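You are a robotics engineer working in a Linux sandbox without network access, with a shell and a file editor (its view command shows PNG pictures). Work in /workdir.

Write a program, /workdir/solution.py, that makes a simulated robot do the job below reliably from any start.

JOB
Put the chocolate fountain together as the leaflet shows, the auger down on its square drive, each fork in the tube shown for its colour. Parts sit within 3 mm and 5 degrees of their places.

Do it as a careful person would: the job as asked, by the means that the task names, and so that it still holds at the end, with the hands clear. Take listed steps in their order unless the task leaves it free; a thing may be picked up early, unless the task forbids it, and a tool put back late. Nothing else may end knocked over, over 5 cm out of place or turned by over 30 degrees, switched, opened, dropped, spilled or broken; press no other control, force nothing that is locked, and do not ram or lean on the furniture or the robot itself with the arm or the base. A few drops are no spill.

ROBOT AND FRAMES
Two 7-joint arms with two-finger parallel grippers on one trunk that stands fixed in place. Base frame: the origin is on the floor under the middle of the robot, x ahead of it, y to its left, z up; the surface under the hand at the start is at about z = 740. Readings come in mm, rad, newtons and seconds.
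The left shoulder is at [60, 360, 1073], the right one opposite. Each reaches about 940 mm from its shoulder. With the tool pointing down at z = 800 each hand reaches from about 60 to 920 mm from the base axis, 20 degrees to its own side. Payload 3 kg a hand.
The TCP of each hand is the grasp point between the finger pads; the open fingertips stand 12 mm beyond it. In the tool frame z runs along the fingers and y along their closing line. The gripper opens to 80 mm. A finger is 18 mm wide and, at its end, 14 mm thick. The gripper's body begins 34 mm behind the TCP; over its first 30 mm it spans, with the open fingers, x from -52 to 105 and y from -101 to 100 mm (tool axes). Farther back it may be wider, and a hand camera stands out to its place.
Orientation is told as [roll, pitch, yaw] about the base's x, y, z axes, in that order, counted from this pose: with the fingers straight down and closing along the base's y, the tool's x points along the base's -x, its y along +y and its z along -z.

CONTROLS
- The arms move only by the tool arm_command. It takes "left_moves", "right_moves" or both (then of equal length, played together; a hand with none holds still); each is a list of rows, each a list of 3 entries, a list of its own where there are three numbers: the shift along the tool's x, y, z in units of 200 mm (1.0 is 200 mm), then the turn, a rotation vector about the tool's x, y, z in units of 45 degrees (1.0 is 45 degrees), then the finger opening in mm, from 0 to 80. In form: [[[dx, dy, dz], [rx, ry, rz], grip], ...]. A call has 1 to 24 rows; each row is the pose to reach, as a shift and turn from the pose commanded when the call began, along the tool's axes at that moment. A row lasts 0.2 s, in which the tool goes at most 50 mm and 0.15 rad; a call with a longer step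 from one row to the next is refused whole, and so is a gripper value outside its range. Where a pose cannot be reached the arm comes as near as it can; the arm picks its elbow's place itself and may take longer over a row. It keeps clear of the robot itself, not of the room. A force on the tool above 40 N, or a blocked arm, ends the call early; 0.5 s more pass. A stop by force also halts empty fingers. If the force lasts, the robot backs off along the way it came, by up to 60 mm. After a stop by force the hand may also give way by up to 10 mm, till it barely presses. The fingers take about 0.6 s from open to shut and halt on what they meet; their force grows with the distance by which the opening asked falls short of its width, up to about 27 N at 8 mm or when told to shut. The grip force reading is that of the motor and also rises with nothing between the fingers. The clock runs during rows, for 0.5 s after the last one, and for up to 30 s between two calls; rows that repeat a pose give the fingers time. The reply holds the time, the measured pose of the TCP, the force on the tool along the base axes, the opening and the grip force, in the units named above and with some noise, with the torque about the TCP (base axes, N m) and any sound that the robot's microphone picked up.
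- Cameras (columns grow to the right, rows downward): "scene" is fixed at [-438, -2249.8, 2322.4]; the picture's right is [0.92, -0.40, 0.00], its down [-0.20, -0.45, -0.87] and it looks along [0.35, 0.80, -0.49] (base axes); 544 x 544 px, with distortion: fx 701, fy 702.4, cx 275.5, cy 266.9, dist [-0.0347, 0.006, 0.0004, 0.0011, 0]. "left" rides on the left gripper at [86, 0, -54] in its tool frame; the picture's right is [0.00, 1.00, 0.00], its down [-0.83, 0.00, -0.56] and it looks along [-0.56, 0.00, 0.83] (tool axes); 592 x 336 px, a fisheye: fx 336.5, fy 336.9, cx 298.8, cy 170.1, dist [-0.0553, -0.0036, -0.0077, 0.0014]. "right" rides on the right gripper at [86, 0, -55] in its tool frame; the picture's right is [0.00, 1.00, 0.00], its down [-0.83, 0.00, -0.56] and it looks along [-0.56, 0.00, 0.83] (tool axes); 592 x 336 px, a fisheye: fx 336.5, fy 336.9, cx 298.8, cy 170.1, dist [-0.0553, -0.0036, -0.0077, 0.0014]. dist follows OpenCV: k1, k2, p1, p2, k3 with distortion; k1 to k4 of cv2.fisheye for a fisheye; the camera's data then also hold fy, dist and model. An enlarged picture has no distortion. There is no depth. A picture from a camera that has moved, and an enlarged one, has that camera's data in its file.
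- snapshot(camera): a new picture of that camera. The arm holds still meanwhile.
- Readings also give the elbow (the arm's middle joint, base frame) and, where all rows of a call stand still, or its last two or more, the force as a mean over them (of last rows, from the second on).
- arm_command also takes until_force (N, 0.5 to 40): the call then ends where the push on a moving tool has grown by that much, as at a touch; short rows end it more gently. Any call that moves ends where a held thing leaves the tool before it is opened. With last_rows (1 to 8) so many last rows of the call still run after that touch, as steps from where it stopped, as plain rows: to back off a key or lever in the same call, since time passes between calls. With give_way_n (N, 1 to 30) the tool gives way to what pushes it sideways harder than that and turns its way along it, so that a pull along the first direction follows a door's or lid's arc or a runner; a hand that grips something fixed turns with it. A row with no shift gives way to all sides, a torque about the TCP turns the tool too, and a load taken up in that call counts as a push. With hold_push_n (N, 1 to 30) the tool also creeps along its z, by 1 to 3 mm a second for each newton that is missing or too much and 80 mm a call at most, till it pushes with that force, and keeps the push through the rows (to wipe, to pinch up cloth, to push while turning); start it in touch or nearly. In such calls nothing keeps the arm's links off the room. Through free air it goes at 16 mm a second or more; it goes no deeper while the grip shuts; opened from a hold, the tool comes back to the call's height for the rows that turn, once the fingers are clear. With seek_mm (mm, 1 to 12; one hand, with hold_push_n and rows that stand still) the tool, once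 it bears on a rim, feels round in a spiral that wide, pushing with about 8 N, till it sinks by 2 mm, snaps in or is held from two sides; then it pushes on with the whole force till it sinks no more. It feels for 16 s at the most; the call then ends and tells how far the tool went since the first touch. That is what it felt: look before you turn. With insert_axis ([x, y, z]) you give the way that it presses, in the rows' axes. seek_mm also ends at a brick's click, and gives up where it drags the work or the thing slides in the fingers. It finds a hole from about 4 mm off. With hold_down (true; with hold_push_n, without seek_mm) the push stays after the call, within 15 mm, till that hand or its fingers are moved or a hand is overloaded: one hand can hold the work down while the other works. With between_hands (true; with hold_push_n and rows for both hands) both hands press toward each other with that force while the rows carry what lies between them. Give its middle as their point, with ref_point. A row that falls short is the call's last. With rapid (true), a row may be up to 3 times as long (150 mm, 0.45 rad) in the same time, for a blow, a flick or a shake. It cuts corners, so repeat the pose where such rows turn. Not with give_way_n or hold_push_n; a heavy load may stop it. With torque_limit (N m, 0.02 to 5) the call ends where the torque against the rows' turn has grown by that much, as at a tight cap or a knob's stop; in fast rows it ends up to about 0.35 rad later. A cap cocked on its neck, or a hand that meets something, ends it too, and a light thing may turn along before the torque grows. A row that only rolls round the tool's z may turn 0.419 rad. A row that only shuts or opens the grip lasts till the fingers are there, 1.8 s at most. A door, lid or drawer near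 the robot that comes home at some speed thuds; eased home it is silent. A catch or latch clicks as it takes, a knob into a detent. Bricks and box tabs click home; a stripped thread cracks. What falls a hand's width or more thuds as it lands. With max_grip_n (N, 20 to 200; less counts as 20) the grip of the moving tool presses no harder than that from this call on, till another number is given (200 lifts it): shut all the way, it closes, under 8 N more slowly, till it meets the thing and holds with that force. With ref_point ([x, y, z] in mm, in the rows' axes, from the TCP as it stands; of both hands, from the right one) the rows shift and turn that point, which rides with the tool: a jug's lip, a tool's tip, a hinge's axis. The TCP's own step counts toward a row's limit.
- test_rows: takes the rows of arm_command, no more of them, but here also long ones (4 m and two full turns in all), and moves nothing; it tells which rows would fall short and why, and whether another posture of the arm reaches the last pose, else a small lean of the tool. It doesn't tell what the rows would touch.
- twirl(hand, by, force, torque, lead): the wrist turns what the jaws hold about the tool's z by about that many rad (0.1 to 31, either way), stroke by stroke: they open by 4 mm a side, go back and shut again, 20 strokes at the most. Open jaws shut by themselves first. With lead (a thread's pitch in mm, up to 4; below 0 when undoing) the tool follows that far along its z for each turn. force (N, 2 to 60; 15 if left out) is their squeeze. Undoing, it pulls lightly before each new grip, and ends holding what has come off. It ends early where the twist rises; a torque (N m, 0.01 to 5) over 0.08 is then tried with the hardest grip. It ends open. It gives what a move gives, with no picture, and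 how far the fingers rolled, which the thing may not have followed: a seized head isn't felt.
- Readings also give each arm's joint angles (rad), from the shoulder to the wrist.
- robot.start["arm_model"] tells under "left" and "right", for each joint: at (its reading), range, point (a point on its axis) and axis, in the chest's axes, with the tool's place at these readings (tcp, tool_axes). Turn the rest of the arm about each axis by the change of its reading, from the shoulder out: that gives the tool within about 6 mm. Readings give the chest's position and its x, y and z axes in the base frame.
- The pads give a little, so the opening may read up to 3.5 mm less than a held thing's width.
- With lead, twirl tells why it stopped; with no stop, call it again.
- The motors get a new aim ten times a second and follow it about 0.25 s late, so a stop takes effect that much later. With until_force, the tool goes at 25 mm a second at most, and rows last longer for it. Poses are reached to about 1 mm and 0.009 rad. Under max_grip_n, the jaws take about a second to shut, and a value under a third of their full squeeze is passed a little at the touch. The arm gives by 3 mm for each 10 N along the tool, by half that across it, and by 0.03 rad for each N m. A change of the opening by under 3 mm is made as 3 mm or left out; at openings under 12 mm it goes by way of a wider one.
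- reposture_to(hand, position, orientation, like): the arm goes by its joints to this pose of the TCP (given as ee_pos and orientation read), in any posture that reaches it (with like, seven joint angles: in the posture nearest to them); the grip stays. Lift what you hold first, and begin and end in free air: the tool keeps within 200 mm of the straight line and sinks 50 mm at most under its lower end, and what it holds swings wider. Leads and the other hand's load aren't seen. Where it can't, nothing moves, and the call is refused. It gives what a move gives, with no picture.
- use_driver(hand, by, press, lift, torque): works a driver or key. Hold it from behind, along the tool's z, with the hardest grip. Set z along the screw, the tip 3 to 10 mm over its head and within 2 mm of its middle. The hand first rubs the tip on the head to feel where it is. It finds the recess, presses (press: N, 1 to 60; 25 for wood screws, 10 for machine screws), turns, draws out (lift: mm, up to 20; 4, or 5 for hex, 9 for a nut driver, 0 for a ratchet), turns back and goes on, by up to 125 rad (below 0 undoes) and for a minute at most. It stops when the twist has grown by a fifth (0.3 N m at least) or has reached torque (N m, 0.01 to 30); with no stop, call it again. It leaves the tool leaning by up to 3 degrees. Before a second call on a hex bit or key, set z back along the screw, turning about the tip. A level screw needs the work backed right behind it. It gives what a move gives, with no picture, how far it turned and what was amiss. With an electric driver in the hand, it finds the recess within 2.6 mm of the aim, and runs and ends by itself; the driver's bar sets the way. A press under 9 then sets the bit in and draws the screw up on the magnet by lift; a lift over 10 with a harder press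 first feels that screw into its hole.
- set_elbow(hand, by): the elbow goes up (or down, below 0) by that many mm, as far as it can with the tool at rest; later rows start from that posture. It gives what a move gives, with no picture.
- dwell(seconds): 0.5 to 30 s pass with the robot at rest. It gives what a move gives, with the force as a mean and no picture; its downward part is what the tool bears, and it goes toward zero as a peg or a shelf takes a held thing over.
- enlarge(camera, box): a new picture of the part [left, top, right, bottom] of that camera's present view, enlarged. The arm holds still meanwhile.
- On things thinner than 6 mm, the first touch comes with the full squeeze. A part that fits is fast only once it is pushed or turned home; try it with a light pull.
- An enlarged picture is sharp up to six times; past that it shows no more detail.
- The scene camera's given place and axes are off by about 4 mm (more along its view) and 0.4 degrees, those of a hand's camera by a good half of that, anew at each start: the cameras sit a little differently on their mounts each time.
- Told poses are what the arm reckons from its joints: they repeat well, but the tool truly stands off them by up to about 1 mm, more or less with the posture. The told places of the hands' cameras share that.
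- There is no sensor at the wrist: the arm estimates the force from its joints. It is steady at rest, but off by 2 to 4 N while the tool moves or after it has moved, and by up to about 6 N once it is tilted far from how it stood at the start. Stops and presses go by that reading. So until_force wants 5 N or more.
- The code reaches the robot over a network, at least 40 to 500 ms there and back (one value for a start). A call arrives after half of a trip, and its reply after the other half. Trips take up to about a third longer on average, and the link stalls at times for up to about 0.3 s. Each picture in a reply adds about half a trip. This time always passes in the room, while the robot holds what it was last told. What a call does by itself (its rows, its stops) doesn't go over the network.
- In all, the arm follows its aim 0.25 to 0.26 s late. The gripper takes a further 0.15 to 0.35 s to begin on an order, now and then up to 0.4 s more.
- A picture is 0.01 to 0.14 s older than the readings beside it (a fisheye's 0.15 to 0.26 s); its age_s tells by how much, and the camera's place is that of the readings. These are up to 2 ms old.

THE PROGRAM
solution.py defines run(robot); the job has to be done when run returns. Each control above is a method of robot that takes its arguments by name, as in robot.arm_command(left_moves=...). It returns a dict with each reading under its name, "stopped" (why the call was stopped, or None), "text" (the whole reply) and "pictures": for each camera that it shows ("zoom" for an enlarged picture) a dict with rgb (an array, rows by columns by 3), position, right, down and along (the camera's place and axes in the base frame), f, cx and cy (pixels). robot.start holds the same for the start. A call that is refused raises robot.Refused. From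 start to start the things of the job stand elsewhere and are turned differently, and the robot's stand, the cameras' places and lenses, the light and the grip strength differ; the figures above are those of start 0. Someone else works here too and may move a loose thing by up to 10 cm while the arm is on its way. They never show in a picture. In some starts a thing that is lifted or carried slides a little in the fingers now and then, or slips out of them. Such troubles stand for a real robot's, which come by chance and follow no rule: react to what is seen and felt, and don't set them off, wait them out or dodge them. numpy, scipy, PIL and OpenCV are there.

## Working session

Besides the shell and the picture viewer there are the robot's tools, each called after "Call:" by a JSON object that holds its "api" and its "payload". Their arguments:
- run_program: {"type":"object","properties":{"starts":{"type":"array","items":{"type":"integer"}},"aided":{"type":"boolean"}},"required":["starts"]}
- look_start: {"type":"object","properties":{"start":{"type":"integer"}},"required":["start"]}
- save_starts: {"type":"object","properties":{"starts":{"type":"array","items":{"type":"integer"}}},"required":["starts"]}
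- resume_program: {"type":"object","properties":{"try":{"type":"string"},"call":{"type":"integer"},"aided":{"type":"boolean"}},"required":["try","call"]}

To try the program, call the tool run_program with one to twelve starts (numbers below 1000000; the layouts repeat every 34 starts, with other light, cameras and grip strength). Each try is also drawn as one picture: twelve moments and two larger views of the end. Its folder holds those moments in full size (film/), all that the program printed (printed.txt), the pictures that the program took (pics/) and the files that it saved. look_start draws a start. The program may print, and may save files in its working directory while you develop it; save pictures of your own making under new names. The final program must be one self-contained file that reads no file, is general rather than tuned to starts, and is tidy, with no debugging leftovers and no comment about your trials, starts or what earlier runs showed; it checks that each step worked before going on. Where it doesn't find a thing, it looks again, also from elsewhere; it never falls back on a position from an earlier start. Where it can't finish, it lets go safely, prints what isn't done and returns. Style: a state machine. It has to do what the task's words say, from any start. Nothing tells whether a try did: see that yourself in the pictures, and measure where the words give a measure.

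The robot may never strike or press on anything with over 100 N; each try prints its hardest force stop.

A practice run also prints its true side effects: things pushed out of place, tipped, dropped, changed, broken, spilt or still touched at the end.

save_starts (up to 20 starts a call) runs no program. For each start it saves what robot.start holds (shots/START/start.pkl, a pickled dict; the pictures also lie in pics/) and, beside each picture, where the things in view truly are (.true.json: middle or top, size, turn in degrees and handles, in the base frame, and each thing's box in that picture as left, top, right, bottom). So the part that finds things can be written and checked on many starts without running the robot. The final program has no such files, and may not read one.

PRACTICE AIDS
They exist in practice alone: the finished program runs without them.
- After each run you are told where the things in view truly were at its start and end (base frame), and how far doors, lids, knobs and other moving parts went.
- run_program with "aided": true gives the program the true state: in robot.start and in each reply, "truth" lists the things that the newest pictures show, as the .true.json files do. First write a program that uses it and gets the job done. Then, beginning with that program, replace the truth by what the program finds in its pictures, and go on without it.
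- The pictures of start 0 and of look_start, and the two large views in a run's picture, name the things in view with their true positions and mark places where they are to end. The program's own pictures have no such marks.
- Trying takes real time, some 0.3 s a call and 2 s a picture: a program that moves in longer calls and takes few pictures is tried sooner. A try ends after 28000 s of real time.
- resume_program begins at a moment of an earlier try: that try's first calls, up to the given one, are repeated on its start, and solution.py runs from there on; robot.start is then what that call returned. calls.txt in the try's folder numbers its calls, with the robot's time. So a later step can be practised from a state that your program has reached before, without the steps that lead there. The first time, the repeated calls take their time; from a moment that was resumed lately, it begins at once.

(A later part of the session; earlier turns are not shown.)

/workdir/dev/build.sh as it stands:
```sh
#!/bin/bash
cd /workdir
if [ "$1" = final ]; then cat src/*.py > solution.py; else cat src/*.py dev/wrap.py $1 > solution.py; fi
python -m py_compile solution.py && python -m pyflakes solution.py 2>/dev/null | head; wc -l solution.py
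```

View /workdir/runs/036_start433/film.png

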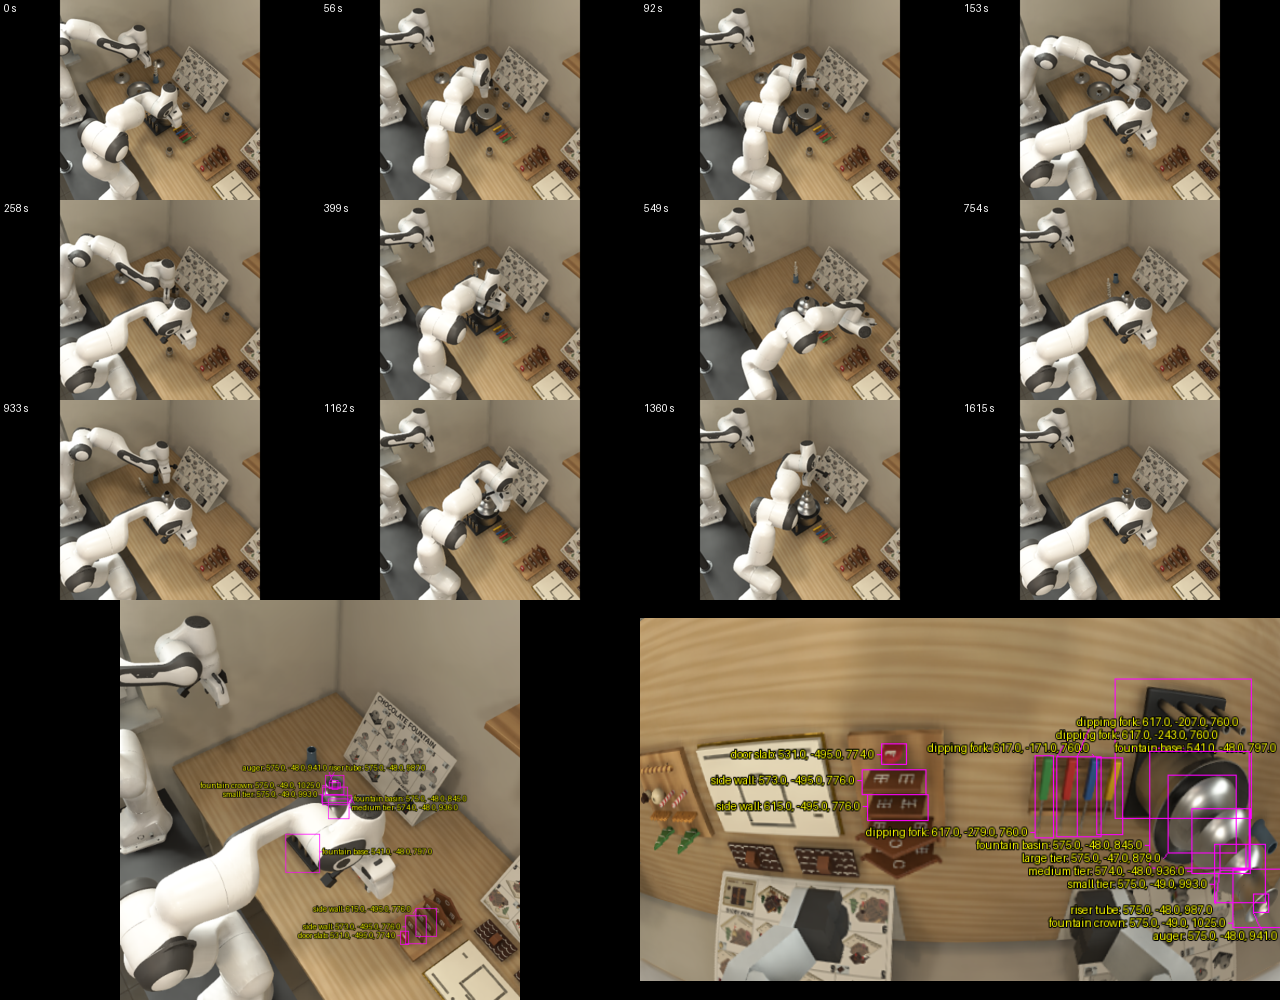

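```bash
cd /workdir && cat src/a_head.py | sed -n 1,102p; sed -n 1,100p src/f_plan.py; ls runs/036_start433 runs/036_start433/pics | head -70; sed -n '668,690p' runs/036_start433/calls.txt
```

```text
"""Assembles the chocolate fountain of the leaflet with two arms.

Lengths are in mm and angles in degrees. A pose is [x, y, z, yaw, pitch] of the TCP: the fingers
always close along a level line, yaw is the heading from the hand's camera to the TCP (it is not
wrapped, so it also tells how far the wrist is wound), and a positive pitch raises the camera.
"""
import contextlib
import functools
import itertools
from collections import Counter, namedtuple

import cv2
import numpy as np
from scipy.ndimage import minimum_filter1d
from scipy.optimize import least_squares
from scipy.sparse.csgraph import dijkstra
from scipy.spatial.transform import Rotation

HANDS = ("left", "right")
OTHER = {"left": "right", "right": "left"}
SIDE = {"left": 1.0, "right": -1.0}
AXES = np.eye(3)
UP = AXES[2]
TABLE = 740.0

# A hand's camera in the tool's axes: its place, and a line of sight that passes clear of the fingers.
CAMERA, SIGHT = np.array([86.0, 0.0, -54.0]), np.array([-0.5, 0.0, 0.866])


class Trouble(Exception):
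    """A step has not worked out."""


class NoWay(Trouble):
    """A step cannot be planned."""


# ------------------------------------------------------------------------------------- the kit

# Heights count from a thing's foot. width: what the fingers close on, with their tips depth below its top.
# body: (radius, from, to, and maybe x, y) of the cylinders that enclose it. section: (radius, height) along
# its surface, up the outside. marks: the rings that show from afar. holds: (depth, width) of other places to grip;
# a width below 0 is the opening at which the fingers brace it from within.
Kind = namedtuple("Kind", "height width depth body section marks holds", defaults=[()] * 4)

TUBE_PLACES = [(126.0, y) for y in (57.0, 19.0, -19.0, -57.0)]
TUBE_TOP = 94.0


def tier(height, skirt):
    shares = np.linspace(1, 0, 6)
    dome = np.stack([22.55 + (skirt - 22.55) * shares, (height - 12) * (1 - shares ** 1.7)], -1)
    inside = (dome * [0.85, 0.9])[:0:-1]
    return Kind(height, 45.0, 11.0, ((skirt, 0, 12), (0.8 * skirt, 12, 22), (23, 22, height)),
                ((19.15, height - 1), *inside, *dome, (22.55, height), (19.15, height), (19.15, height - 1)),
                ((19.2, height), (skirt, 0)), ((14, -10.3),))


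KINDS = {
    "base": Kind(100.0, 0.0, 0.0, ((76, 0, 40), (72, 40, 85), (15, 85, 115), (14, 14, 65, 0, -76),
                                   *((8, 0, TUBE_TOP, *place) for place in TUBE_PLACES),
                                   *((36, 0, 14, x, y) for x in (-55, 60, 117) for y in (-55, 55))),
                 ((0, 85), (14.4, 85), (14.4, 97), (12.4, 100), (0, 100)), ((15, 97), (64, 85))),
    "basin": Kind(30.0, 36.4, 12.0, ((75, 0, 15), (95, 15, 40)),
                  ((15.2, 0), (62, 0), (74, 6), (86, 20), (94.4, 40), (92.2, 40), (83, 22), (72, 9), (60, 3), (22.5, 3),
                   (22.5, 16), (18.7, 16), (18.5, 26), (17.4, 30), (15.2, 30), (15.2, 1)), ((93.2, 40), (93.2, 40), (15, 30))),
    "riser": Kind(69.0, 36.4, 22.0, ((23, 0, 40), (19, 40, 69)),
                  ((19.2, 14), (19.2, 0), (22.5, 0), (22.5, 40), (18.5, 40), (18.5, 66), (17.5, 69), (15.3, 69), (15.3, 14)),
                  ((15, 69), (15, 69), (22.5, 40)), ((55, 45), (42, 45), (14, 36.4))),
    "large": tier(36.0, 66.0),
    "medium": tier(34.0, 53.0),
    "small": tier(33.0, 40.0),
    "crown": Kind(33.0, 57.0, 14.0, ((23, 0, 20), (29, 20, 33)),
                  ((19.2, 14), (19.2, 0), (22.5, 0), (22.5, 18), (29.05, 33), (27.35, 33), (21, 20), (19.2, 14)),
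                  ((28.3, 33),), ((33, 45),)),
    "auger": Kind(205.0, 14.0, 17.0, ((14, 0, 170), (7, 170, 205)),
                  ((0, 0), (7.4, 0), (7.4, 21), (5.5, 25), (5.5, 179), (7, 180.5), (7, 202), (6.4, 204.4), (0, 204.4)),
                  holds=((12, 14), (202, 14.8))),
    "fork": Kind(144.0, 13.0, 17.0, ((3.5, 0, 74), (6.5, 74, 144)), ((1.8, 23), (1.8, 61)),
                 holds=((50, 13), (58, 13), (30, 13), (9, 13), (131, 7))),
    "pot": Kind(75.0, 0.0, 0.0, ((26, 0, 15), (19, 15, 75)), ((26, 0), (26, 3), (18.6, 30), (18.6, 75), (16, 75), (16, 8)), ((17, 75), (26, 2))),
    "tube": Kind(0.0, 0.0, 0.0, (), ((8, -3), (8, 0), (5.5, 0), (5.5, -3))),
}
TIERS = ("large", "medium", "small")
HOLLOW, SLIM = ("basin", "riser", "crown", *TIERS), ("auger", "fork")
LYING_TILTS = {"riser": 90.0, "crown": 79.0, "small": 118.0, "auger": 90.0, "fork": 90.0}
HANDLE_LENGTH = 70.0
FORK_BEDS = (20.0, 6.5)
POT_FLOOR = 8.0
FLIGHT_RADIUS, FLIGHT_THICKNESS, FLIGHT_PITCH, FLIGHT_TOP, FLIGHT_TURNS = 13.8, 1.6, 25.83, -36.4, 6

# The leaflet's steps: each part, and how high over the table its top stands once it is seated.
STEPS = (("basin", 115.0), ("riser", 170.0), ("large", 157.0), ("riser", 226.0), ("medium", 213.0),
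         ("riser", 282.0), ("small", 269.0), ("auger", 304.0), ("crown", 302.0))

# The leaflet leans on its stand. Its plan shows the forks in a column, the one at the base's +y on top.
LEAFLET_WIDTH, LEAFLET_LENGTH, LEAFLET_DEPTH, LEAFLET_LEAN = 420.0, 297.0, 193.0, 27.0
MARKS_ASIDE, MARKS_UP = 155.0, np.array([68.7, 54.4, 40.1, 25.9])

# The hues of the handles, and of what else lies about.
COLOURS = {"red": (1.95, -1.36), "yellow": (2.15, 1.36), "green": (0.1, 1.76), "blue": (-1.1, 0.0)}
NEUTRALS = {"wood": (0.8, 0.2), "dark wood": (1.4, 0.16), "steel": (0.15, 0.1)}


# ------------------------------------------------------------------------------------ planning

# A way to hold a thing: how far below its top the TCP lies, the hand's pitch if it stood upright, and its width there.
Style = namedtuple("Style", "depth lean width")

# A hand takes thing in this style with the pose pick. The placer, that hand or the other, leaves it at target with the pose drop.
Errand = namedtuple("Errand", "score purpose thing hand placer target style pick opening drop", defaults=[None] * 9)

YAWS = np.arange(-270.0, 271.0, 7.5)
PITCHES = (0, 10, 17, 24, 30, 36, 42, 48, -8, -15)
SLIM_LEANS, STEEP_LEANS = (0, -10, -20, -30, 10), (-25, -35, -42, -48, -55)
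MOST_PITCH, MOST_SKEW = 62.0, 53.0
HOPELESS, POOR, FAIR, GOOD = -40.0, -3.0, 8.0, 17.0


def tip_reach(pitch):
    """How far the fingertips reach below the TCP."""
    return 12 * np.cos(np.radians(pitch)) + 9 * np.abs(np.sin(np.radians(pitch)))


def top_style(thing, lean):
    return Style(thing.shape.depth - tip_reach(lean), lean, thing.shape.width)


def top_styles(thing):
    leans = (SLIM_LEANS if thing.kind in SLIM else PITCHES) + STEEP_LEANS * bool(thing.kind == "auger" or thing.tilt > 10 and not thing.colour)
    return [top_style(thing, lean) for lean in leans]


def side_styles(thing, leans):
    """Ways to hold a thing that lies or stands on its head: with the hand's pitch added to these leans, or straight from within."""
    return [Style(depth, lean + pitch, width) for depth, width in thing.shape.holds for lean in leans for pitch in PITCHES
            if width > 0 or lean == -180 and abs(pitch) <= 10]


def giving_styles(thing):
    """Those that leave its top to the other hand, within sight."""
    return [style for style in side_styles(thing, (-90, -180))
            if style.lean < -70 and (thing.shape.depth + 18 < style.depth < HANDLE_LENGTH or style.width < 0)]


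def lean_of(load):
    return np.degrees(np.arctan2(load.up[0], -load.up[2]))


def slope(thing, yaws):
    """How far a thing leans toward these headings."""
    return np.degrees(np.arctan2(heading(yaws) @ thing.up, thing.up[2]))


def grips(thing, styles, yaws):
    """Poses, by style and yaw, that hold a thing. On one that lies, the tips stay just clear of its bed;
    one that stands is held nearer to the tips when the hand is stretched out."""
    depth, lean, _ = np.array(styles, float).T[..., None]
    pitch = wrap(lean + slope(thing, yaws))
    raised = thing.lying * np.maximum(tip_reach(pitch) - thing.drop(AXES[0]) + 1, 0)
    short = (thing.tilt < 10) * 0.45 * np.clip(pitch - 36, 0, 12)
    return pose_of(thing.top - depth[..., None] * thing.up + raised[..., None] * UP + short[..., None] * heading(yaws), yaws, pitch)


def poses_for(load, target, yaws):
    """Poses in which a load, given in the tool's axes, stands or lies as target does."""
    poses = pose_of(target.foot, yaws, wrap(lean_of(load) + slope(target, yaws)))
    return shifted(poses, -tool_axes(poses) @ load.foot)


def placing_yaws(target, yaw=0.0):
    return yaw + YAWS if abs(target.up[2]) > 0.99 else bearing(target.up) + 180.0 * np.arange(-2, 3)


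def squared(thing, pose):
    """A thing as it sits once the fingers have shut on it."""
    side = heading(pose[3] + 90)
    up, grip = unit(thing.up - side * dot(thing.up, side)), thing.top + thing.up * dot(pose[:3] - thing.top, thing.up)
    return thing.at(grip + side * dot(pose[:3] - grip, side) + up * dot(thing.top - grip, thing.up), frame_about(up, thing.axes[:, 0]))


def upright(thing):
    return thing.stood(thing.middle, UP)


def release_opening(thing):
    return thing.shape.width + (7 if thing.kind == "fork" else 14)


def lift_off(space, thing):
    """The shift that frees a thing before it travels: straight up, or along a rod that sticks out aslant."""
    way = thing.up * np.sign(thing.up[2]) if thing.kind in SLIM and 0.3 < abs(thing.up[2]) < 0.95 else UP
    shifts = np.arange(30.0, 250.0, 5.0)[:, None] * np.r_[way, 0]
    return shifts[np.argmax(space.gap(thing.balls() + shifts[:, None], thing) > 12), :3]


def entry(scene, target, step):
    """How far over its place a thing's foot is clear of what it goes on or into."""
    summit = TUBE_TOP if target.kind == "fork" else max([KINDS["base"].height + 15, *(height for _, height in STEPS[:step])])
    return TABLE + summit + 12 - target.foot[2]


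runs/036_start433:
calls.txt
film
film.png
locs.pkl
log.txt
pics
printed.txt
recs.pkl
solution.py

runs/036_start433/pics:
643_left.json
643_left.png
644_right.json
644_right.png
651_left.json
651_left.png
654_left.json
654_left.png
658_left.json
658_left.png
665_right.json
665_right.png
668_right.json
668_right.png
671_right.json
671_right.png
673_zoom.json
673_zoom.png
675_zoom.json
675_zoom.png
682_left.json
682_left.png
685_left.json
685_left.png
689_left.json
689_left.png
694_right.json
694_right.png
697_right.json
697_right.png
702_right.json
702_right.png
710_zoom.json
710_zoom.png
721_zoom.json
721_zoom.png
734_zoom.json
734_zoom.png
752_left.json
752_left.png
756_left.json
756_left.png
760_left.json
760_left.png
765_right.json
765_right.png
768_right.json
768_right.png
772_right.json
772_right.png
779_zoom.json
779_zoom.png
789_zoom.json
789_zoom.png
798_zoom.json
798_zoom.png
807_zoom.json
807_zoom.png
668 1363.2 s arm_command
669 1365.5 s arm_command
670 1367.8 s arm_command
671 1369.2 s dwell
672 1369.6 s enlarge
673 1371.1 s arm_command
674 1372.2 s arm_command
675 1373.3 s arm_command
676 1374.4 s arm_command
677 1377.7 s arm_command
678 1379.6 s arm_command
679 1381.3 s arm_command
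680 1383.2 s arm_command
681 1384.3 s arm_command
682 1386.2 s arm_command
683 1389.4 s arm_command
684 1391.9 s arm_command
685 1394.4 s arm_command
686 1396.9 s arm_command
687 1399.2 s arm_command
688 1401.3 s arm_command
689 1402.6 s dwell
690 1403.0 s snapshot
```

```bash
cd /workdir && dev/build.sh final && cp solution.py dev/final_v3.py && rm -rf dev/src_1600 && cp -r src dev/src_1600 && grep -nE "open\(|pickle|truth|import os|start [0-9]" solution.py | head; awk 'length>140' solution.py | wc -l
```

```text
2145 solution.py
13
```

Call:
{"api": "run_program", "payload": {"starts": [439,440,441,442,443,444,445,446,447,448,449,450], "aided": false}}

```text
start 439: the program ran to its end; ended at 1508 s after 838 calls; force stops 0; side effects: none; picture: runs/037_start439/film.png
truly, at the start (base frame, mm): fountain base middle [630.0, -34.0, 797.0], turned 1.0 degrees; fountain basin middle [561.0, 219.0, 760.0], turned -31.0 degrees; riser tube middle [808.0, 13.0, 774.0], turned 37.0 degrees; large tier middle [551.0, 472.0, 758.0], turned 85.0 degrees; riser tube middle [819.0, -79.0, 774.0], turned 136.0 degrees; medium tier middle [874.0, 421.0, 757.0], turned 162.0 degrees; riser tube middle [727.0, -373.0, 774.0], turned -108.0 degrees; small tier middle [794.0, 167.0, 756.0], turned -99.0 degrees; fountain crown middle [875.0, -239.0, 756.0], turned -67.0 degrees; auger middle [800.0, 287.0, 850.0], turned -104.0 degrees; dipping fork middle [699.0, -272.0, 760.0], turned -91.0 degrees; dipping fork middle [701.0, -200.0, 760.0], turned -91.0 degrees; dipping fork middle [699.0, -308.0, 760.0], turned -91.0 degrees; dipping fork middle [700.0, -236.0, 760.0], turned -91.0 degrees; fork rest middle [688.0, -254.0, 749.0], turned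 -91.0 degrees; door slab middle [581.0, -495.0, 774.0], turned -90.0 degrees
truly, at the end (base frame, mm): fountain base middle [630.0, -34.0, 797.0], turned 1.0 degrees; fountain basin middle [596.0, -33.0, 845.0], turned -54.0 degrees; riser tube middle [597.0, -34.0, 876.0], turned -149.0 degrees; large tier middle [597.0, -34.0, 879.0], turned 3.0 degrees; riser tube middle [597.0, -34.0, 931.0], turned 3.0 degrees; medium tier middle [598.0, -34.0, 936.0], turned 5.0 degrees; riser tube middle [598.0, -35.0, 987.0], turned 5.0 degrees; small tier middle [598.0, -35.0, 993.0], turned -98.0 degrees; fountain crown middle [598.0, -34.0, 1025.0], turned 135.0 degrees; auger middle [597.0, -33.0, 942.0], turned 176.0 degrees; dipping fork middle [721.0, -89.0, 832.0], turned 91.0 degrees; dipping fork middle [724.0, -51.0, 832.0], turned 91.0 degrees; dipping fork middle [722.0, -12.0, 832.0], turned 91.0 degrees; dipping fork middle [722.0, 25.0, 832.0], turned 90.0 degrees; door slab middle [581.0, -495.0, 774.0], turned -90.0 degrees; side wall middle [623.0, -495.0, 776.0], turned -90.0 degrees
forks, from the base's +y to its -y: blue, green, yellow, red
take: the left hand has met something on its way to the basin
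the fountain is assembled

start 440: the program ran to its end; ended at 1203 s after 759 calls; force stops 0; side effects: none; picture: runs/037_start440/film.png
truly, at the start (base frame, mm): fountain base middle [576.0, 36.0, 797.0], turned -96.0 degrees; fountain basin middle [474.0, 312.0, 760.0], turned -77.0 degrees; riser tube middle [680.0, -289.0, 774.0], turned 74.0 degrees; large tier middle [643.0, 559.0, 758.0], turned -125.0 degrees; riser tube middle [715.0, -150.0, 774.0], turned 175.0 degrees; medium tier middle [883.0, 505.0, 757.0], turned -161.0 degrees; riser tube middle [756.0, -242.0, 774.0], turned -25.0 degrees; small tier middle [709.0, 228.0, 756.0], turned -73.0 degrees; fountain crown middle [736.0, 71.0, 756.0], turned -35.0 degrees; auger middle [763.0, 372.0, 850.0], turned -78.0 degrees; dipping fork middle [515.0, -213.0, 760.0], turned -68.0 degrees; dipping fork middle [489.0, -146.0, 760.0], turned -68.0 degrees; dipping fork middle [529.0, -247.0, 760.0], turned -68.0 degrees; dipping fork middle [502.0, -180.0, 760.0], turned -68.0 degrees; fork rest middle [498.0, -201.0, 749.0], turned -68.0 degrees; gable wall middle [657.0, -445.0, 796.0], turned -90.0 degrees
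truly, at the end (base frame, mm): fountain base middle [576.0, 36.0, 797.0], turned -96.0 degrees; fountain basin middle [580.0, 68.0, 845.0], turned -100.0 degrees; riser tube middle [579.0, 67.0, 987.0], turned 74.0 degrees; large tier middle [580.0, 68.0, 879.0], turned 132.0 degrees; riser tube middle [580.0, 67.0, 876.0], turned -162.0 degrees; medium tier middle [580.0, 67.0, 936.0], turned -66.0 degrees; riser tube middle [580.0, 67.0, 931.0], turned -9.0 degrees; small tier middle [579.0, 67.0, 993.0], turned -104.0 degrees; fountain crown middle [579.0, 67.0, 1025.0], turned -140.0 degrees; auger middle [580.0, 68.0, 941.0], turned -93.0 degrees; dipping fork middle [510.0, -51.0, 832.0], turned -7.0 degrees; dipping fork middle [547.0, -55.0, 832.0], turned -6.0 degrees; dipping fork middle [585.0, -59.0, 832.0], turned -7.0 degrees; dipping fork middle [623.0, -64.0, 832.0], turned -6.0 degrees; door slab middle [531.0, -445.0, 774.0], turned -90.0 degrees; side wall middle [573.0, -445.0, 776.0], turned -90.0 degrees
forks, from the base's +y to its -y: blue, green, yellow, red
take: the riser is not where it was
the fountain is assembled

start 441: the program ran to its end; ended at 1055 s after 696 calls; force stops 0; side effects: none; picture: runs/037_start441/film.png
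truly, at the start (base frame, mm): fountain base middle [510.0, 52.0, 797.0], turned 46.0 degrees; fountain basin middle [589.0, 314.0, 760.0], turned -96.0 degrees; riser tube middle [754.0, -73.0, 774.0], turned 170.0 degrees; large tier middle [536.0, 520.0, 758.0], turned -113.0 degrees; riser tube middle [879.0, -175.0, 774.0], turned 146.0 degrees; medium tier middle [854.0, 522.0, 757.0], turned -34.0 degrees; riser tube middle [777.0, -227.0, 774.0], turned -67.0 degrees; small tier middle [723.0, 143.0, 756.0], turned -89.0 degrees; fountain crown middle [726.0, 29.0, 756.0], turned -111.0 degrees; auger middle [753.0, 338.0, 850.0], turned -123.0 degrees; dipping fork middle [588.0, -229.0, 760.0], turned -108.0 degrees; dipping fork middle [611.0, -160.0, 760.0], turned -108.0 degrees; dipping fork middle [577.0, -263.0, 760.0], turned -108.0 degrees; dipping fork middle [600.0, -195.0, 760.0], turned -108.0 degrees; narrow pot middle [753.0, 338.0, 777.0], turned -123.0 degrees; fork rest middle [583.0, -208.0, 749.0], turned -108.0 degrees
truly, at the end (base frame, mm): fountain base middle [510.0, 52.0, 797.0], turned 46.0 degrees; fountain basin middle [487.0, 30.0, 845.0], turned -126.0 degrees; riser tube middle [487.0, 30.0, 876.0], turned -168.0 degrees; large tier middle [487.0, 30.0, 879.0], turned 164.0 degrees; riser tube middle [487.0, 30.0, 987.0], turned -3.0 degrees; medium tier middle [487.0, 30.0, 936.0], turned 79.0 degrees; riser tube middle [487.0, 30.0, 931.0], turned -30.0 degrees; small tier middle [487.0, 30.0, 993.0], turned -112.0 degrees; fountain crown middle [487.0, 30.0, 1025.0], turned -172.0 degrees; auger middle [486.0, 29.0, 941.0], turned -135.0 degrees; dipping fork middle [615.0, 81.0, 832.0], turned 136.0 degrees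; dipping fork middle [590.0, 108.0, 832.0], turned 136.0 degrees; dipping fork middle [562.0, 133.0, 832.0], turned 151.0 degrees; door slab middle [531.0, -445.0, 774.0], turned -90.0 degrees; side wall middle [573.0, -445.0, 776.0], turned -90.0 degrees; side wall middle [615.0, -445.0, 776.0], turned -90.0 degrees
forks, from the base's +y to its -y: blue, green, yellow, red
the fountain is assembled

start 442: the program ran to its end; ended at 1076 s after 731 calls; force stops 0; side effects: none; picture: runs/037_start442/film.png
truly, at the start (base frame, mm): fountain base middle [632.0, -37.0, 797.0], turned 172.0 degrees; fountain basin middle [543.0, 193.0, 760.0], turned -7.0 degrees; riser tube middle [874.0, -337.0, 774.0], turned 44.0 degrees; large tier middle [424.0, 450.0, 758.0], turned -69.0 degrees; riser tube middle [807.0, -140.0, 774.0], turned 0.0 degrees; medium tier middle [860.0, 437.0, 757.0], turned 52.0 degrees; riser tube middle [510.0, -300.0, 774.0], turned -83.0 degrees; small tier middle [793.0, 207.0, 756.0], turned -91.0 degrees; fountain crown middle [723.0, 114.0, 756.0], turned 174.0 degrees; auger middle [718.0, 301.0, 850.0], turned -118.0 degrees; dipping fork middle [667.0, -263.0, 760.0], turned -79.0 degrees; dipping fork middle [652.0, -192.0, 760.0], turned -79.0 degrees; dipping fork middle [674.0, -298.0, 760.0], turned -79.0 degrees; dipping fork middle [660.0, -227.0, 760.0], turned -79.0 degrees; fork rest middle [651.0, -247.0, 749.0], turned -79.0 degrees; narrow pot middle [718.0, 301.0, 777.0], turned -118.0 degrees
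truly, at the end (base frame, mm): fountain base middle [632.0, -37.0, 797.0], turned 172.0 degrees; fountain basin middle [665.0, -43.0, 845.0], turned -14.0 degrees; riser tube middle [664.0, -43.0, 987.0], turned -83.0 degrees; large tier middle [664.0, -42.0, 879.0], turned -100.0 degrees; medium tier middle [664.0, -43.0, 936.0], turned -91.0 degrees; riser tube middle [665.0, -43.0, 931.0], turned -61.0 degrees; small tier middle [664.0, -42.0, 993.0], turned -31.0 degrees; fountain crown middle [664.0, -42.0, 1025.0], turned -134.0 degrees; auger middle [664.0, -42.0, 941.0], turned -98.0 degrees; dipping fork middle [547.0, 32.0, 832.0], turned -98.0 degrees; dipping fork middle [542.0, -6.0, 832.0], turned -98.0 degrees; dipping fork middle [537.0, -43.0, 832.0], turned -98.0 degrees; dipping fork middle [531.0, -80.0, 832.0], turned -98.0 degrees; door slab middle [581.0, -495.0, 774.0], turned -90.0 degrees; side wall middle [623.0, -495.0, 776.0], turned -90.0 degrees
forks, from the base's +y to its -y: blue, green, yellow, red
the fountain is assembled

start 443: the program ran to its end; ended at 1552 s after 910 calls; force stops 0; side effects: none; picture: runs/037_start443/film.png
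truly, at the start (base frame, mm): fountain base middle [607.0, 2.0, 797.0], turned 90.0 degrees; fountain basin middle [635.0, 239.0, 760.0], turned -90.0 degrees; riser tube middle [543.0, -381.0, 774.0], turned 33.0 degrees; large tier middle [563.0, 469.0, 758.0], turned 170.0 degrees; riser tube middle [918.0, -289.0, 774.0], turned 9.0 degrees; medium tier middle [807.0, 507.0, 757.0], turned 56.0 degrees; riser tube middle [406.0, -112.0, 774.0], turned -132.0 degrees; small tier middle [815.0, 351.0, 756.0], turned -179.0 degrees; fountain crown middle [781.0, -56.0, 756.0], turned 34.0 degrees; auger middle [817.0, 205.0, 850.0], turned -77.0 degrees; dipping fork middle [683.0, -244.0, 760.0], turned -119.0 degrees; dipping fork middle [719.0, -181.0, 760.0], turned -119.0 degrees; dipping fork middle [666.0, -275.0, 760.0], turned -119.0 degrees; dipping fork middle [701.0, -212.0, 760.0], turned -119.0 degrees; fork rest middle [682.0, -222.0, 749.0], turned -119.0 degrees; gable wall middle [707.0, -495.0, 796.0], turned -90.0 degrees
truly, at the end (base frame, mm): fountain base middle [607.0, 2.0, 797.0], turned 90.0 degrees; fountain basin middle [607.0, -30.0, 845.0], turned -112.0 degrees; large tier middle [606.0, -30.0, 879.0], turned 88.0 degrees; riser tube middle [606.0, -31.0, 987.0], turned -119.0 degrees; medium tier middle [606.0, -31.0, 936.0], turned -55.0 degrees; small tier middle [606.0, -31.0, 993.0], turned 159.0 degrees; fountain crown middle [607.0, -30.0, 1025.0], turned -137.0 degrees; auger middle [606.0, -31.0, 941.0], turned -96.0 degrees; dipping fork middle [662.0, 97.0, 832.0], turned -179.0 degrees; dipping fork middle [625.0, 97.0, 832.0], turned -180.0 degrees; dipping fork middle [586.0, 95.0, 832.0], turned -179.0 degrees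; dipping fork middle [549.0, 95.0, 832.0], turned -180.0 degrees; door slab middle [581.0, -495.0, 774.0], turned -90.0 degrees; side wall middle [623.0, -495.0, 776.0], turned -90.0 degrees
forks, from the base's +y to its -y: blue, green, yellow, red
seat: the riser has slipped out of the fingers
seat: the crown has slipped out of the fingers
the fountain is assembled

start 444: the program ran to its end; ended at 1294 s after 740 calls; force stops 0; side effects: none; picture: runs/037_start444/film.png
truly, at the start (base frame, mm): fountain base middle [583.0, 9.0, 797.0], turned -100.0 degrees; fountain basin middle [664.0, 275.0, 760.0], turned -104.0 degrees; riser tube middle [791.0, -152.0, 774.0], turned 4.0 degrees; large tier middle [567.0, 496.0, 758.0], turned 146.0 degrees; riser tube middle [530.0, -353.0, 774.0], turned -86.0 degrees; medium tier middle [799.0, 480.0, 757.0], turned 70.0 degrees; riser tube middle [496.0, -195.0, 774.0], turned 69.0 degrees; small tier middle [769.0, 87.0, 756.0], turned -31.0 degrees; fountain crown middle [804.0, -36.0, 756.0], turned -113.0 degrees; auger middle [896.0, 292.0, 850.0], turned -92.0 degrees; dipping fork middle [676.0, -229.0, 760.0], turned -80.0 degrees; dipping fork middle [664.0, -158.0, 760.0], turned -80.0 degrees; dipping fork middle [682.0, -264.0, 760.0], turned -80.0 degrees; dipping fork middle [670.0, -194.0, 760.0], turned -80.0 degrees; fork rest middle [661.0, -213.0, 749.0], turned -80.0 degrees; side wall middle [623.0, -495.0, 776.0], turned -90.0 degrees
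truly, at the end (base frame, mm): fountain base middle [507.0, 5.0, 797.0], turned -93.0 degrees; fountain basin middle [509.0, 38.0, 845.0], turned -134.0 degrees; riser tube middle [508.0, 37.0, 931.0], turned 33.0 degrees; large tier middle [509.0, 38.0, 879.0], turned 38.0 degrees; riser tube middle [509.0, 37.0, 987.0], turned -41.0 degrees; medium tier middle [509.0, 37.0, 936.0], turned -21.0 degrees; riser tube middle [509.0, 37.0, 876.0], turned 61.0 degrees; small tier middle [509.0, 37.0, 993.0], turned -46.0 degrees; fountain crown middle [509.0, 37.0, 1025.0], turned 89.0 degrees; auger middle [510.0, 38.0, 941.0], turned -178.0 degrees; dipping fork middle [446.0, -85.0, 832.0], turned -52.0 degrees; dipping fork middle [485.0, -87.0, 832.0], turned -2.0 degrees; dipping fork middle [523.0, -88.0, 832.0], turned 48.0 degrees; dipping fork middle [560.0, -89.0, 832.0], turned -2.0 degrees; door slab middle [581.0, -495.0, 774.0], turned -90.0 degrees; side wall middle [623.0, -495.0, 776.0], turned -90.0 degrees
forks, from the base's +y to its -y: blue, green, yellow, red
sight_tower: the base is not where it was
the fountain is assembled

start 445: the program ran to its end; ended at 1113 s after 733 calls; force stops 0; side effects: none; picture: runs/037_start445/film.png
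truly, at the start (base frame, mm): fountain base middle [578.0, 13.0, 797.0], turned 112.0 degrees; fountain basin middle [583.0, 287.0, 760.0], turned -20.0 degrees; riser tube middle [812.0, -123.0, 774.0], turned -109.0 degrees; large tier middle [544.0, 511.0, 758.0], turned -15.0 degrees; riser tube middle [623.0, -378.0, 774.0], turned -32.0 degrees; medium tier middle [804.0, 421.0, 757.0], turned 169.0 degrees; riser tube middle [822.0, -331.0, 774.0], turned -78.0 degrees; small tier middle [771.0, 101.0, 756.0], turned -6.0 degrees; fountain crown middle [807.0, -43.0, 756.0], turned 82.0 degrees; auger middle [771.0, 212.0, 850.0], turned -119.0 degrees; dipping fork middle [678.0, -240.0, 760.0], turned -95.0 degrees; dipping fork middle [683.0, -168.0, 760.0], turned -95.0 degrees; dipping fork middle [675.0, -276.0, 760.0], turned -95.0 degrees; dipping fork middle [681.0, -204.0, 760.0], turned -95.0 degrees; fork rest middle [667.0, -221.0, 749.0], turned -95.0 degrees; door slab middle [581.0, -495.0, 774.0], turned -90.0 degrees
truly, at the end (base frame, mm): fountain base middle [578.0, 13.0, 797.0], turned 112.0 degrees; fountain basin middle [589.0, -18.0, 845.0], turned -52.0 degrees; riser tube middle [589.0, -18.0, 876.0], turned -94.0 degrees; large tier middle [589.0, -19.0, 879.0], turned -127.0 degrees; riser tube middle [590.0, -18.0, 931.0], turned -84.0 degrees; medium tier middle [589.0, -19.0, 936.0], turned 124.0 degrees; riser tube middle [590.0, -19.0, 987.0], turned -47.0 degrees; small tier middle [589.0, -18.0, 993.0], turned -6.0 degrees; fountain crown middle [589.0, -19.0, 1025.0], turned -31.0 degrees; auger middle [589.0, -18.0, 941.0], turned -159.0 degrees; dipping fork middle [595.0, 120.0, 832.0], turned -159.0 degrees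; dipping fork middle [560.0, 106.0, 832.0], turned -143.0 degrees; dipping fork middle [524.0, 92.0, 832.0], turned -158.0 degrees; dipping fork middle [489.0, 78.0, 832.0], turned -159.0 degrees; door slab middle [581.0, -495.0, 774.0], turned -90.0 degrees; side wall middle [623.0, -495.0, 776.0], turned -90.0 degrees
forks, from the base's +y to its -y: blue, green, yellow, red
the fountain is assembled

start 446: the program ran to its end; ended at 1201 s after 751 calls; force stops 0; side effects: none; picture: runs/037_start446/film.png
truly, at the start (base frame, mm): fountain base middle [592.0, -1.0, 797.0], turned -106.0 degrees; fountain basin middle [660.0, 257.0, 760.0], turned -88.0 degrees; riser tube middle [866.0, -259.0, 774.0], turned 35.0 degrees; large tier middle [569.0, 462.0, 758.0], turned 29.0 degrees; riser tube middle [775.0, -268.0, 774.0], turned 152.0 degrees; medium tier middle [787.0, 460.0, 757.0], turned 129.0 degrees; riser tube middle [775.0, -187.0, 774.0], turned -110.0 degrees; small tier middle [818.0, 189.0, 756.0], turned -85.0 degrees; fountain crown middle [786.0, 10.0, 756.0], turned 127.0 degrees; auger middle [872.0, 321.0, 850.0], turned -83.0 degrees; dipping fork middle [636.0, -255.0, 760.0], turned -95.0 degrees; dipping fork middle [642.0, -183.0, 760.0], turned -95.0 degrees; dipping fork middle [633.0, -291.0, 760.0], turned -95.0 degrees; dipping fork middle [639.0, -219.0, 760.0], turned -95.0 degrees; fork rest middle [626.0, -236.0, 749.0], turned -95.0 degrees; narrow pot middle [872.0, 321.0, 777.0], turned -83.0 degrees
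truly, at the end (base frame, mm): fountain base middle [592.0, -1.0, 797.0], turned -106.0 degrees; fountain basin middle [602.0, 29.0, 845.0], turned -109.0 degrees; riser tube middle [601.0, 30.0, 987.0], turned 64.0 degrees; large tier middle [603.0, 29.0, 879.0], turned -30.0 degrees; riser tube middle [602.0, 29.0, 931.0], turned -178.0 degrees; medium tier middle [602.0, 29.0, 936.0], turned 70.0 degrees; riser tube middle [602.0, 29.0, 876.0], turned -102.0 degrees; small tier middle [601.0, 31.0, 993.0], turned -116.0 degrees; fountain crown middle [601.0, 30.0, 1025.0], turned -91.0 degrees; auger middle [602.0, 30.0, 941.0], turned 157.0 degrees; dipping fork middle [513.0, -76.0, 832.0], turned -16.0 degrees; dipping fork middle [550.0, -87.0, 832.0], turned -16.0 degrees; dipping fork middle [585.0, -96.0, 832.0], turned -36.0 degrees; dipping fork middle [622.0, -107.0, 832.0], turned -38.0 degrees; door slab middle [581.0, -495.0, 774.0], turned -90.0 degrees; side wall middle [623.0, -495.0, 776.0], turned -90.0 degrees
forks, from the base's +y to its -y: blue, green, yellow, red
the fountain is assembled

start 447: the program ran to its end; ended at 1271 s after 826 calls; force stops 0; side effects: none; picture: runs/037_start447/film.png
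truly, at the start (base frame, mm): fountain base middle [491.0, 51.0, 797.0], turned -160.0 degrees; fountain basin middle [581.0, 307.0, 760.0], turned -98.0 degrees; riser tube middle [754.0, -233.0, 774.0], turned 5.0 degrees; large tier middle [531.0, 517.0, 758.0], turned -84.0 degrees; riser tube middle [565.0, -324.0, 774.0], turned -97.0 degrees; medium tier middle [698.0, 520.0, 757.0], turned -158.0 degrees; riser tube middle [401.0, -133.0, 774.0], turned 180.0 degrees; small tier middle [754.0, 245.0, 756.0], turned 95.0 degrees; fountain crown middle [698.0, -22.0, 756.0], turned -54.0 degrees; auger middle [784.0, 374.0, 850.0], turned -114.0 degrees; dipping fork middle [630.0, -189.0, 760.0], turned -92.0 degrees; dipping fork middle [633.0, -117.0, 760.0], turned -92.0 degrees; dipping fork middle [628.0, -225.0, 760.0], turned -92.0 degrees; dipping fork middle [631.0, -153.0, 760.0], turned -92.0 degrees; fork rest middle [619.0, -171.0, 749.0], turned -92.0 degrees; narrow pot middle [784.0, 374.0, 777.0], turned -114.0 degrees
truly, at the end (base frame, mm): fountain base middle [491.0, 51.0, 797.0], turned -160.0 degrees; fountain basin middle [522.0, 61.0, 845.0], turned -120.0 degrees; large tier middle [522.0, 61.0, 879.0], turned -160.0 degrees; riser tube middle [523.0, 61.0, 987.0], turned -7.0 degrees; medium tier middle [523.0, 60.0, 936.0], turned 127.0 degrees; small tier middle [522.0, 61.0, 993.0], turned 50.0 degrees; fountain crown middle [523.0, 61.0, 1025.0], turned 41.0 degrees; auger middle [522.0, 61.0, 941.0], turned -159.0 degrees; dipping fork middle [384.0, 70.0, 832.0], turned -70.0 degrees; dipping fork middle [397.0, 36.0, 832.0], turned -69.0 degrees; dipping fork middle [411.0, 0.0, 832.0], turned -62.0 degrees; dipping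 fork middle [424.0, -36.0, 832.0], turned -69.0 degrees; door slab middle [531.0, -445.0, 774.0], turned -90.0 degrees; side wall middle [573.0, -445.0, 776.0], turned -90.0 degrees; side wall middle [615.0, -445.0, 776.0], turned -90.0 degrees; gable wall middle [657.0, -445.0, 796.0], turned -90.0 degrees
forks, from the base's +y to its -y: blue, green, yellow, red
take: the crown has slipped out of the fingers
take: the crown has slipped out of the fingers
the fountain is assembled

start 448: the program ran to its end; ended at 1128 s after 762 calls; force stops 0; side effects: none; picture: runs/037_start448/film.png
truly, at the start (base frame, mm): fountain base middle [602.0, 16.0, 797.0], turned -16.0 degrees; fountain basin middle [653.0, 274.0, 760.0], turned -96.0 degrees; riser tube middle [508.0, -201.0, 774.0], turned 113.0 degrees; large tier middle [509.0, 482.0, 758.0], turned 69.0 degrees; riser tube middle [803.0, -104.0, 774.0], turned -3.0 degrees; medium tier middle [872.0, 508.0, 757.0], turned 122.0 degrees; riser tube middle [892.0, -216.0, 774.0], turned 133.0 degrees; small tier middle [819.0, 177.0, 756.0], turned -89.0 degrees; fountain crown middle [802.0, 27.0, 756.0], turned 170.0 degrees; auger middle [842.0, 337.0, 850.0], turned -99.0 degrees; dipping fork middle [665.0, -250.0, 760.0], turned -99.0 degrees; dipping fork middle [677.0, -179.0, 760.0], turned -99.0 degrees; dipping fork middle [660.0, -285.0, 760.0], turned -99.0 degrees; dipping fork middle [671.0, -214.0, 760.0], turned -99.0 degrees; fork rest middle [656.0, -230.0, 749.0], turned -99.0 degrees; door slab middle [581.0, -495.0, 774.0], turned -90.0 degrees
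truly, at the end (base frame, mm): fountain base middle [602.0, 16.0, 797.0], turned -16.0 degrees; fountain basin middle [570.0, 25.0, 845.0], turned -118.0 degrees; riser tube middle [570.0, 25.0, 876.0], turned 135.0 degrees; large tier middle [570.0, 26.0, 879.0], turned -20.0 degrees; riser tube middle [570.0, 25.0, 931.0], turned 13.0 degrees; medium tier middle [570.0, 25.0, 936.0], turned 25.0 degrees; riser tube middle [570.0, 25.0, 987.0], turned -16.0 degrees; small tier middle [570.0, 25.0, 993.0], turned -103.0 degrees; fountain crown middle [570.0, 26.0, 1025.0], turned 26.0 degrees; auger middle [570.0, 26.0, 941.0], turned -109.0 degrees; dipping fork middle [677.0, -63.0, 832.0], turned 89.0 degrees; dipping fork middle [688.0, -27.0, 832.0], turned 74.0 degrees; dipping fork middle [699.0, 9.0, 832.0], turned 74.0 degrees; dipping fork middle [707.0, 47.0, 832.0], turned 74.0 degrees; door slab middle [581.0, -495.0, 774.0], turned -90.0 degrees; side wall middle [623.0, -495.0, 776.0], turned -90.0 degrees
forks, from the base's +y to its -y: blue, green, yellow, red
the fountain is assembled

start 449: the program ran to its end; ended at 1608 s after 810 calls; force stops 0; side effects: none; picture: runs/037_start449/film.png
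truly, at the start (base frame, mm): fountain base middle [418.0, 49.0, 797.0], turned -152.0 degrees; fountain basin middle [594.0, 297.0, 760.0], turned -83.0 degrees; riser tube middle [686.0, 105.0, 774.0], turned 140.0 degrees; large tier middle [391.0, 486.0, 758.0], turned 107.0 degrees; riser tube middle [913.0, -247.0, 774.0], turned 173.0 degrees; medium tier middle [916.0, 502.0, 757.0], turned 125.0 degrees; riser tube middle [922.0, -146.0, 774.0], turned 94.0 degrees; small tier middle [767.0, 239.0, 756.0], turned -96.0 degrees; fountain crown middle [756.0, -9.0, 756.0], turned -163.0 degrees; auger middle [772.0, 359.0, 850.0], turned -79.0 degrees; dipping fork middle [724.0, -164.0, 760.0], turned -101.0 degrees; dipping fork middle [738.0, -94.0, 760.0], turned -101.0 degrees; dipping fork middle [717.0, -199.0, 760.0], turned -101.0 degrees; dipping fork middle [731.0, -129.0, 760.0], turned -101.0 degrees; door slab middle [531.0, -445.0, 774.0], turned -90.0 degrees; narrow pot middle [772.0, 359.0, 777.0], turned -79.0 degrees
truly, at the end (base frame, mm): fountain base middle [376.0, 116.0, 797.0], turned -143.0 degrees; fountain basin middle [403.0, 134.0, 845.0], turned -105.0 degrees; riser tube middle [402.0, 134.0, 876.0], turned 133.0 degrees; large tier middle [402.0, 135.0, 879.0], turned 52.0 degrees; riser tube middle [403.0, 134.0, 987.0], turned -1.0 degrees; medium tier middle [403.0, 135.0, 936.0], turned -85.0 degrees; riser tube middle [403.0, 135.0, 931.0], turned 172.0 degrees; small tier middle [403.0, 134.0, 993.0], turned -157.0 degrees; fountain crown middle [403.0, 134.0, 1025.0], turned -142.0 degrees; auger middle [403.0, 135.0, 941.0], turned -56.0 degrees; dipping fork middle [267.0, 104.0, 832.0], turned -53.0 degrees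; dipping fork middle [291.0, 74.0, 832.0], turned -53.0 degrees; dipping fork middle [312.0, 44.0, 832.0], turned -68.0 degrees; dipping fork middle [336.0, 14.0, 832.0], turned -53.0 degrees; door slab middle [531.0, -445.0, 774.0], turned -90.0 degrees; side wall middle [573.0, -445.0, 776.0], turned -90.0 degrees
forks, from the base's +y to its -y: blue, green, yellow, red
sight_tower: the base is not where it was
seat: the riser has slipped out of the fingers
the fountain is assembled

start 450: the program ran to its end; ended at 1527 s after 813 calls; force stops 0; side effects: none; picture: runs/037_start450/film.png
truly, at the start (base frame, mm): fountain base middle [643.0, 21.0, 797.0], turned -97.0 degrees; fountain basin middle [617.0, 256.0, 760.0], turned -90.0 degrees; riser tube middle [689.0, -372.0, 774.0], turned -95.0 degrees; large tier middle [650.0, 469.0, 758.0], turned 2.0 degrees; riser tube middle [802.0, 53.0, 774.0], turned -4.0 degrees; medium tier middle [823.0, 396.0, 757.0], turned -118.0 degrees; riser tube middle [787.0, -334.0, 774.0], turned 15.0 degrees; small tier middle [798.0, 170.0, 756.0], turned -94.0 degrees; fountain crown middle [938.0, -240.0, 756.0], turned -76.0 degrees; auger middle [775.0, 269.0, 850.0], turned -121.0 degrees; dipping fork middle [567.0, -224.0, 760.0], turned -57.0 degrees; dipping fork middle [528.0, -163.0, 760.0], turned -57.0 degrees; dipping fork middle [587.0, -254.0, 760.0], turned -57.0 degrees; dipping fork middle [547.0, -194.0, 760.0], turned -57.0 degrees; fork rest middle [547.0, -215.0, 749.0], turned -57.0 degrees; narrow pot middle [775.0, 269.0, 777.0], turned -121.0 degrees
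truly, at the end (base frame, mm): fountain base middle [643.0, 21.0, 797.0], turned -97.0 degrees; fountain basin middle [648.0, 53.0, 845.0], turned -112.0 degrees; riser tube middle [649.0, 53.0, 987.0], turned -88.0 degrees; large tier middle [650.0, 53.0, 879.0], turned -74.0 degrees; riser tube middle [649.0, 53.0, 876.0], turned 136.0 degrees; medium tier middle [648.0, 54.0, 936.0], turned 130.0 degrees; riser tube middle [649.0, 53.0, 931.0], turned 38.0 degrees; small tier middle [649.0, 53.0, 993.0], turned -13.0 degrees; fountain crown middle [649.0, 53.0, 1025.0], turned -158.0 degrees; auger middle [648.0, 54.0, 941.0], turned -96.0 degrees; dipping fork middle [577.0, -64.0, 832.0], turned -7.0 degrees; dipping fork middle [614.0, -70.0, 832.0], turned 0.0 degrees; dipping fork middle [652.0, -73.0, 832.0], turned -7.0 degrees; dipping fork middle [689.0, -78.0, 832.0], turned -7.0 degrees; door slab middle [581.0, -495.0, 774.0], turned -90.0 degrees; side wall middle [623.0, -495.0, 776.0], turned -90.0 degrees
forks, from the base's +y to its -y: blue, green, yellow, red
take: the riser is not where it was
the fountain is assembled
```

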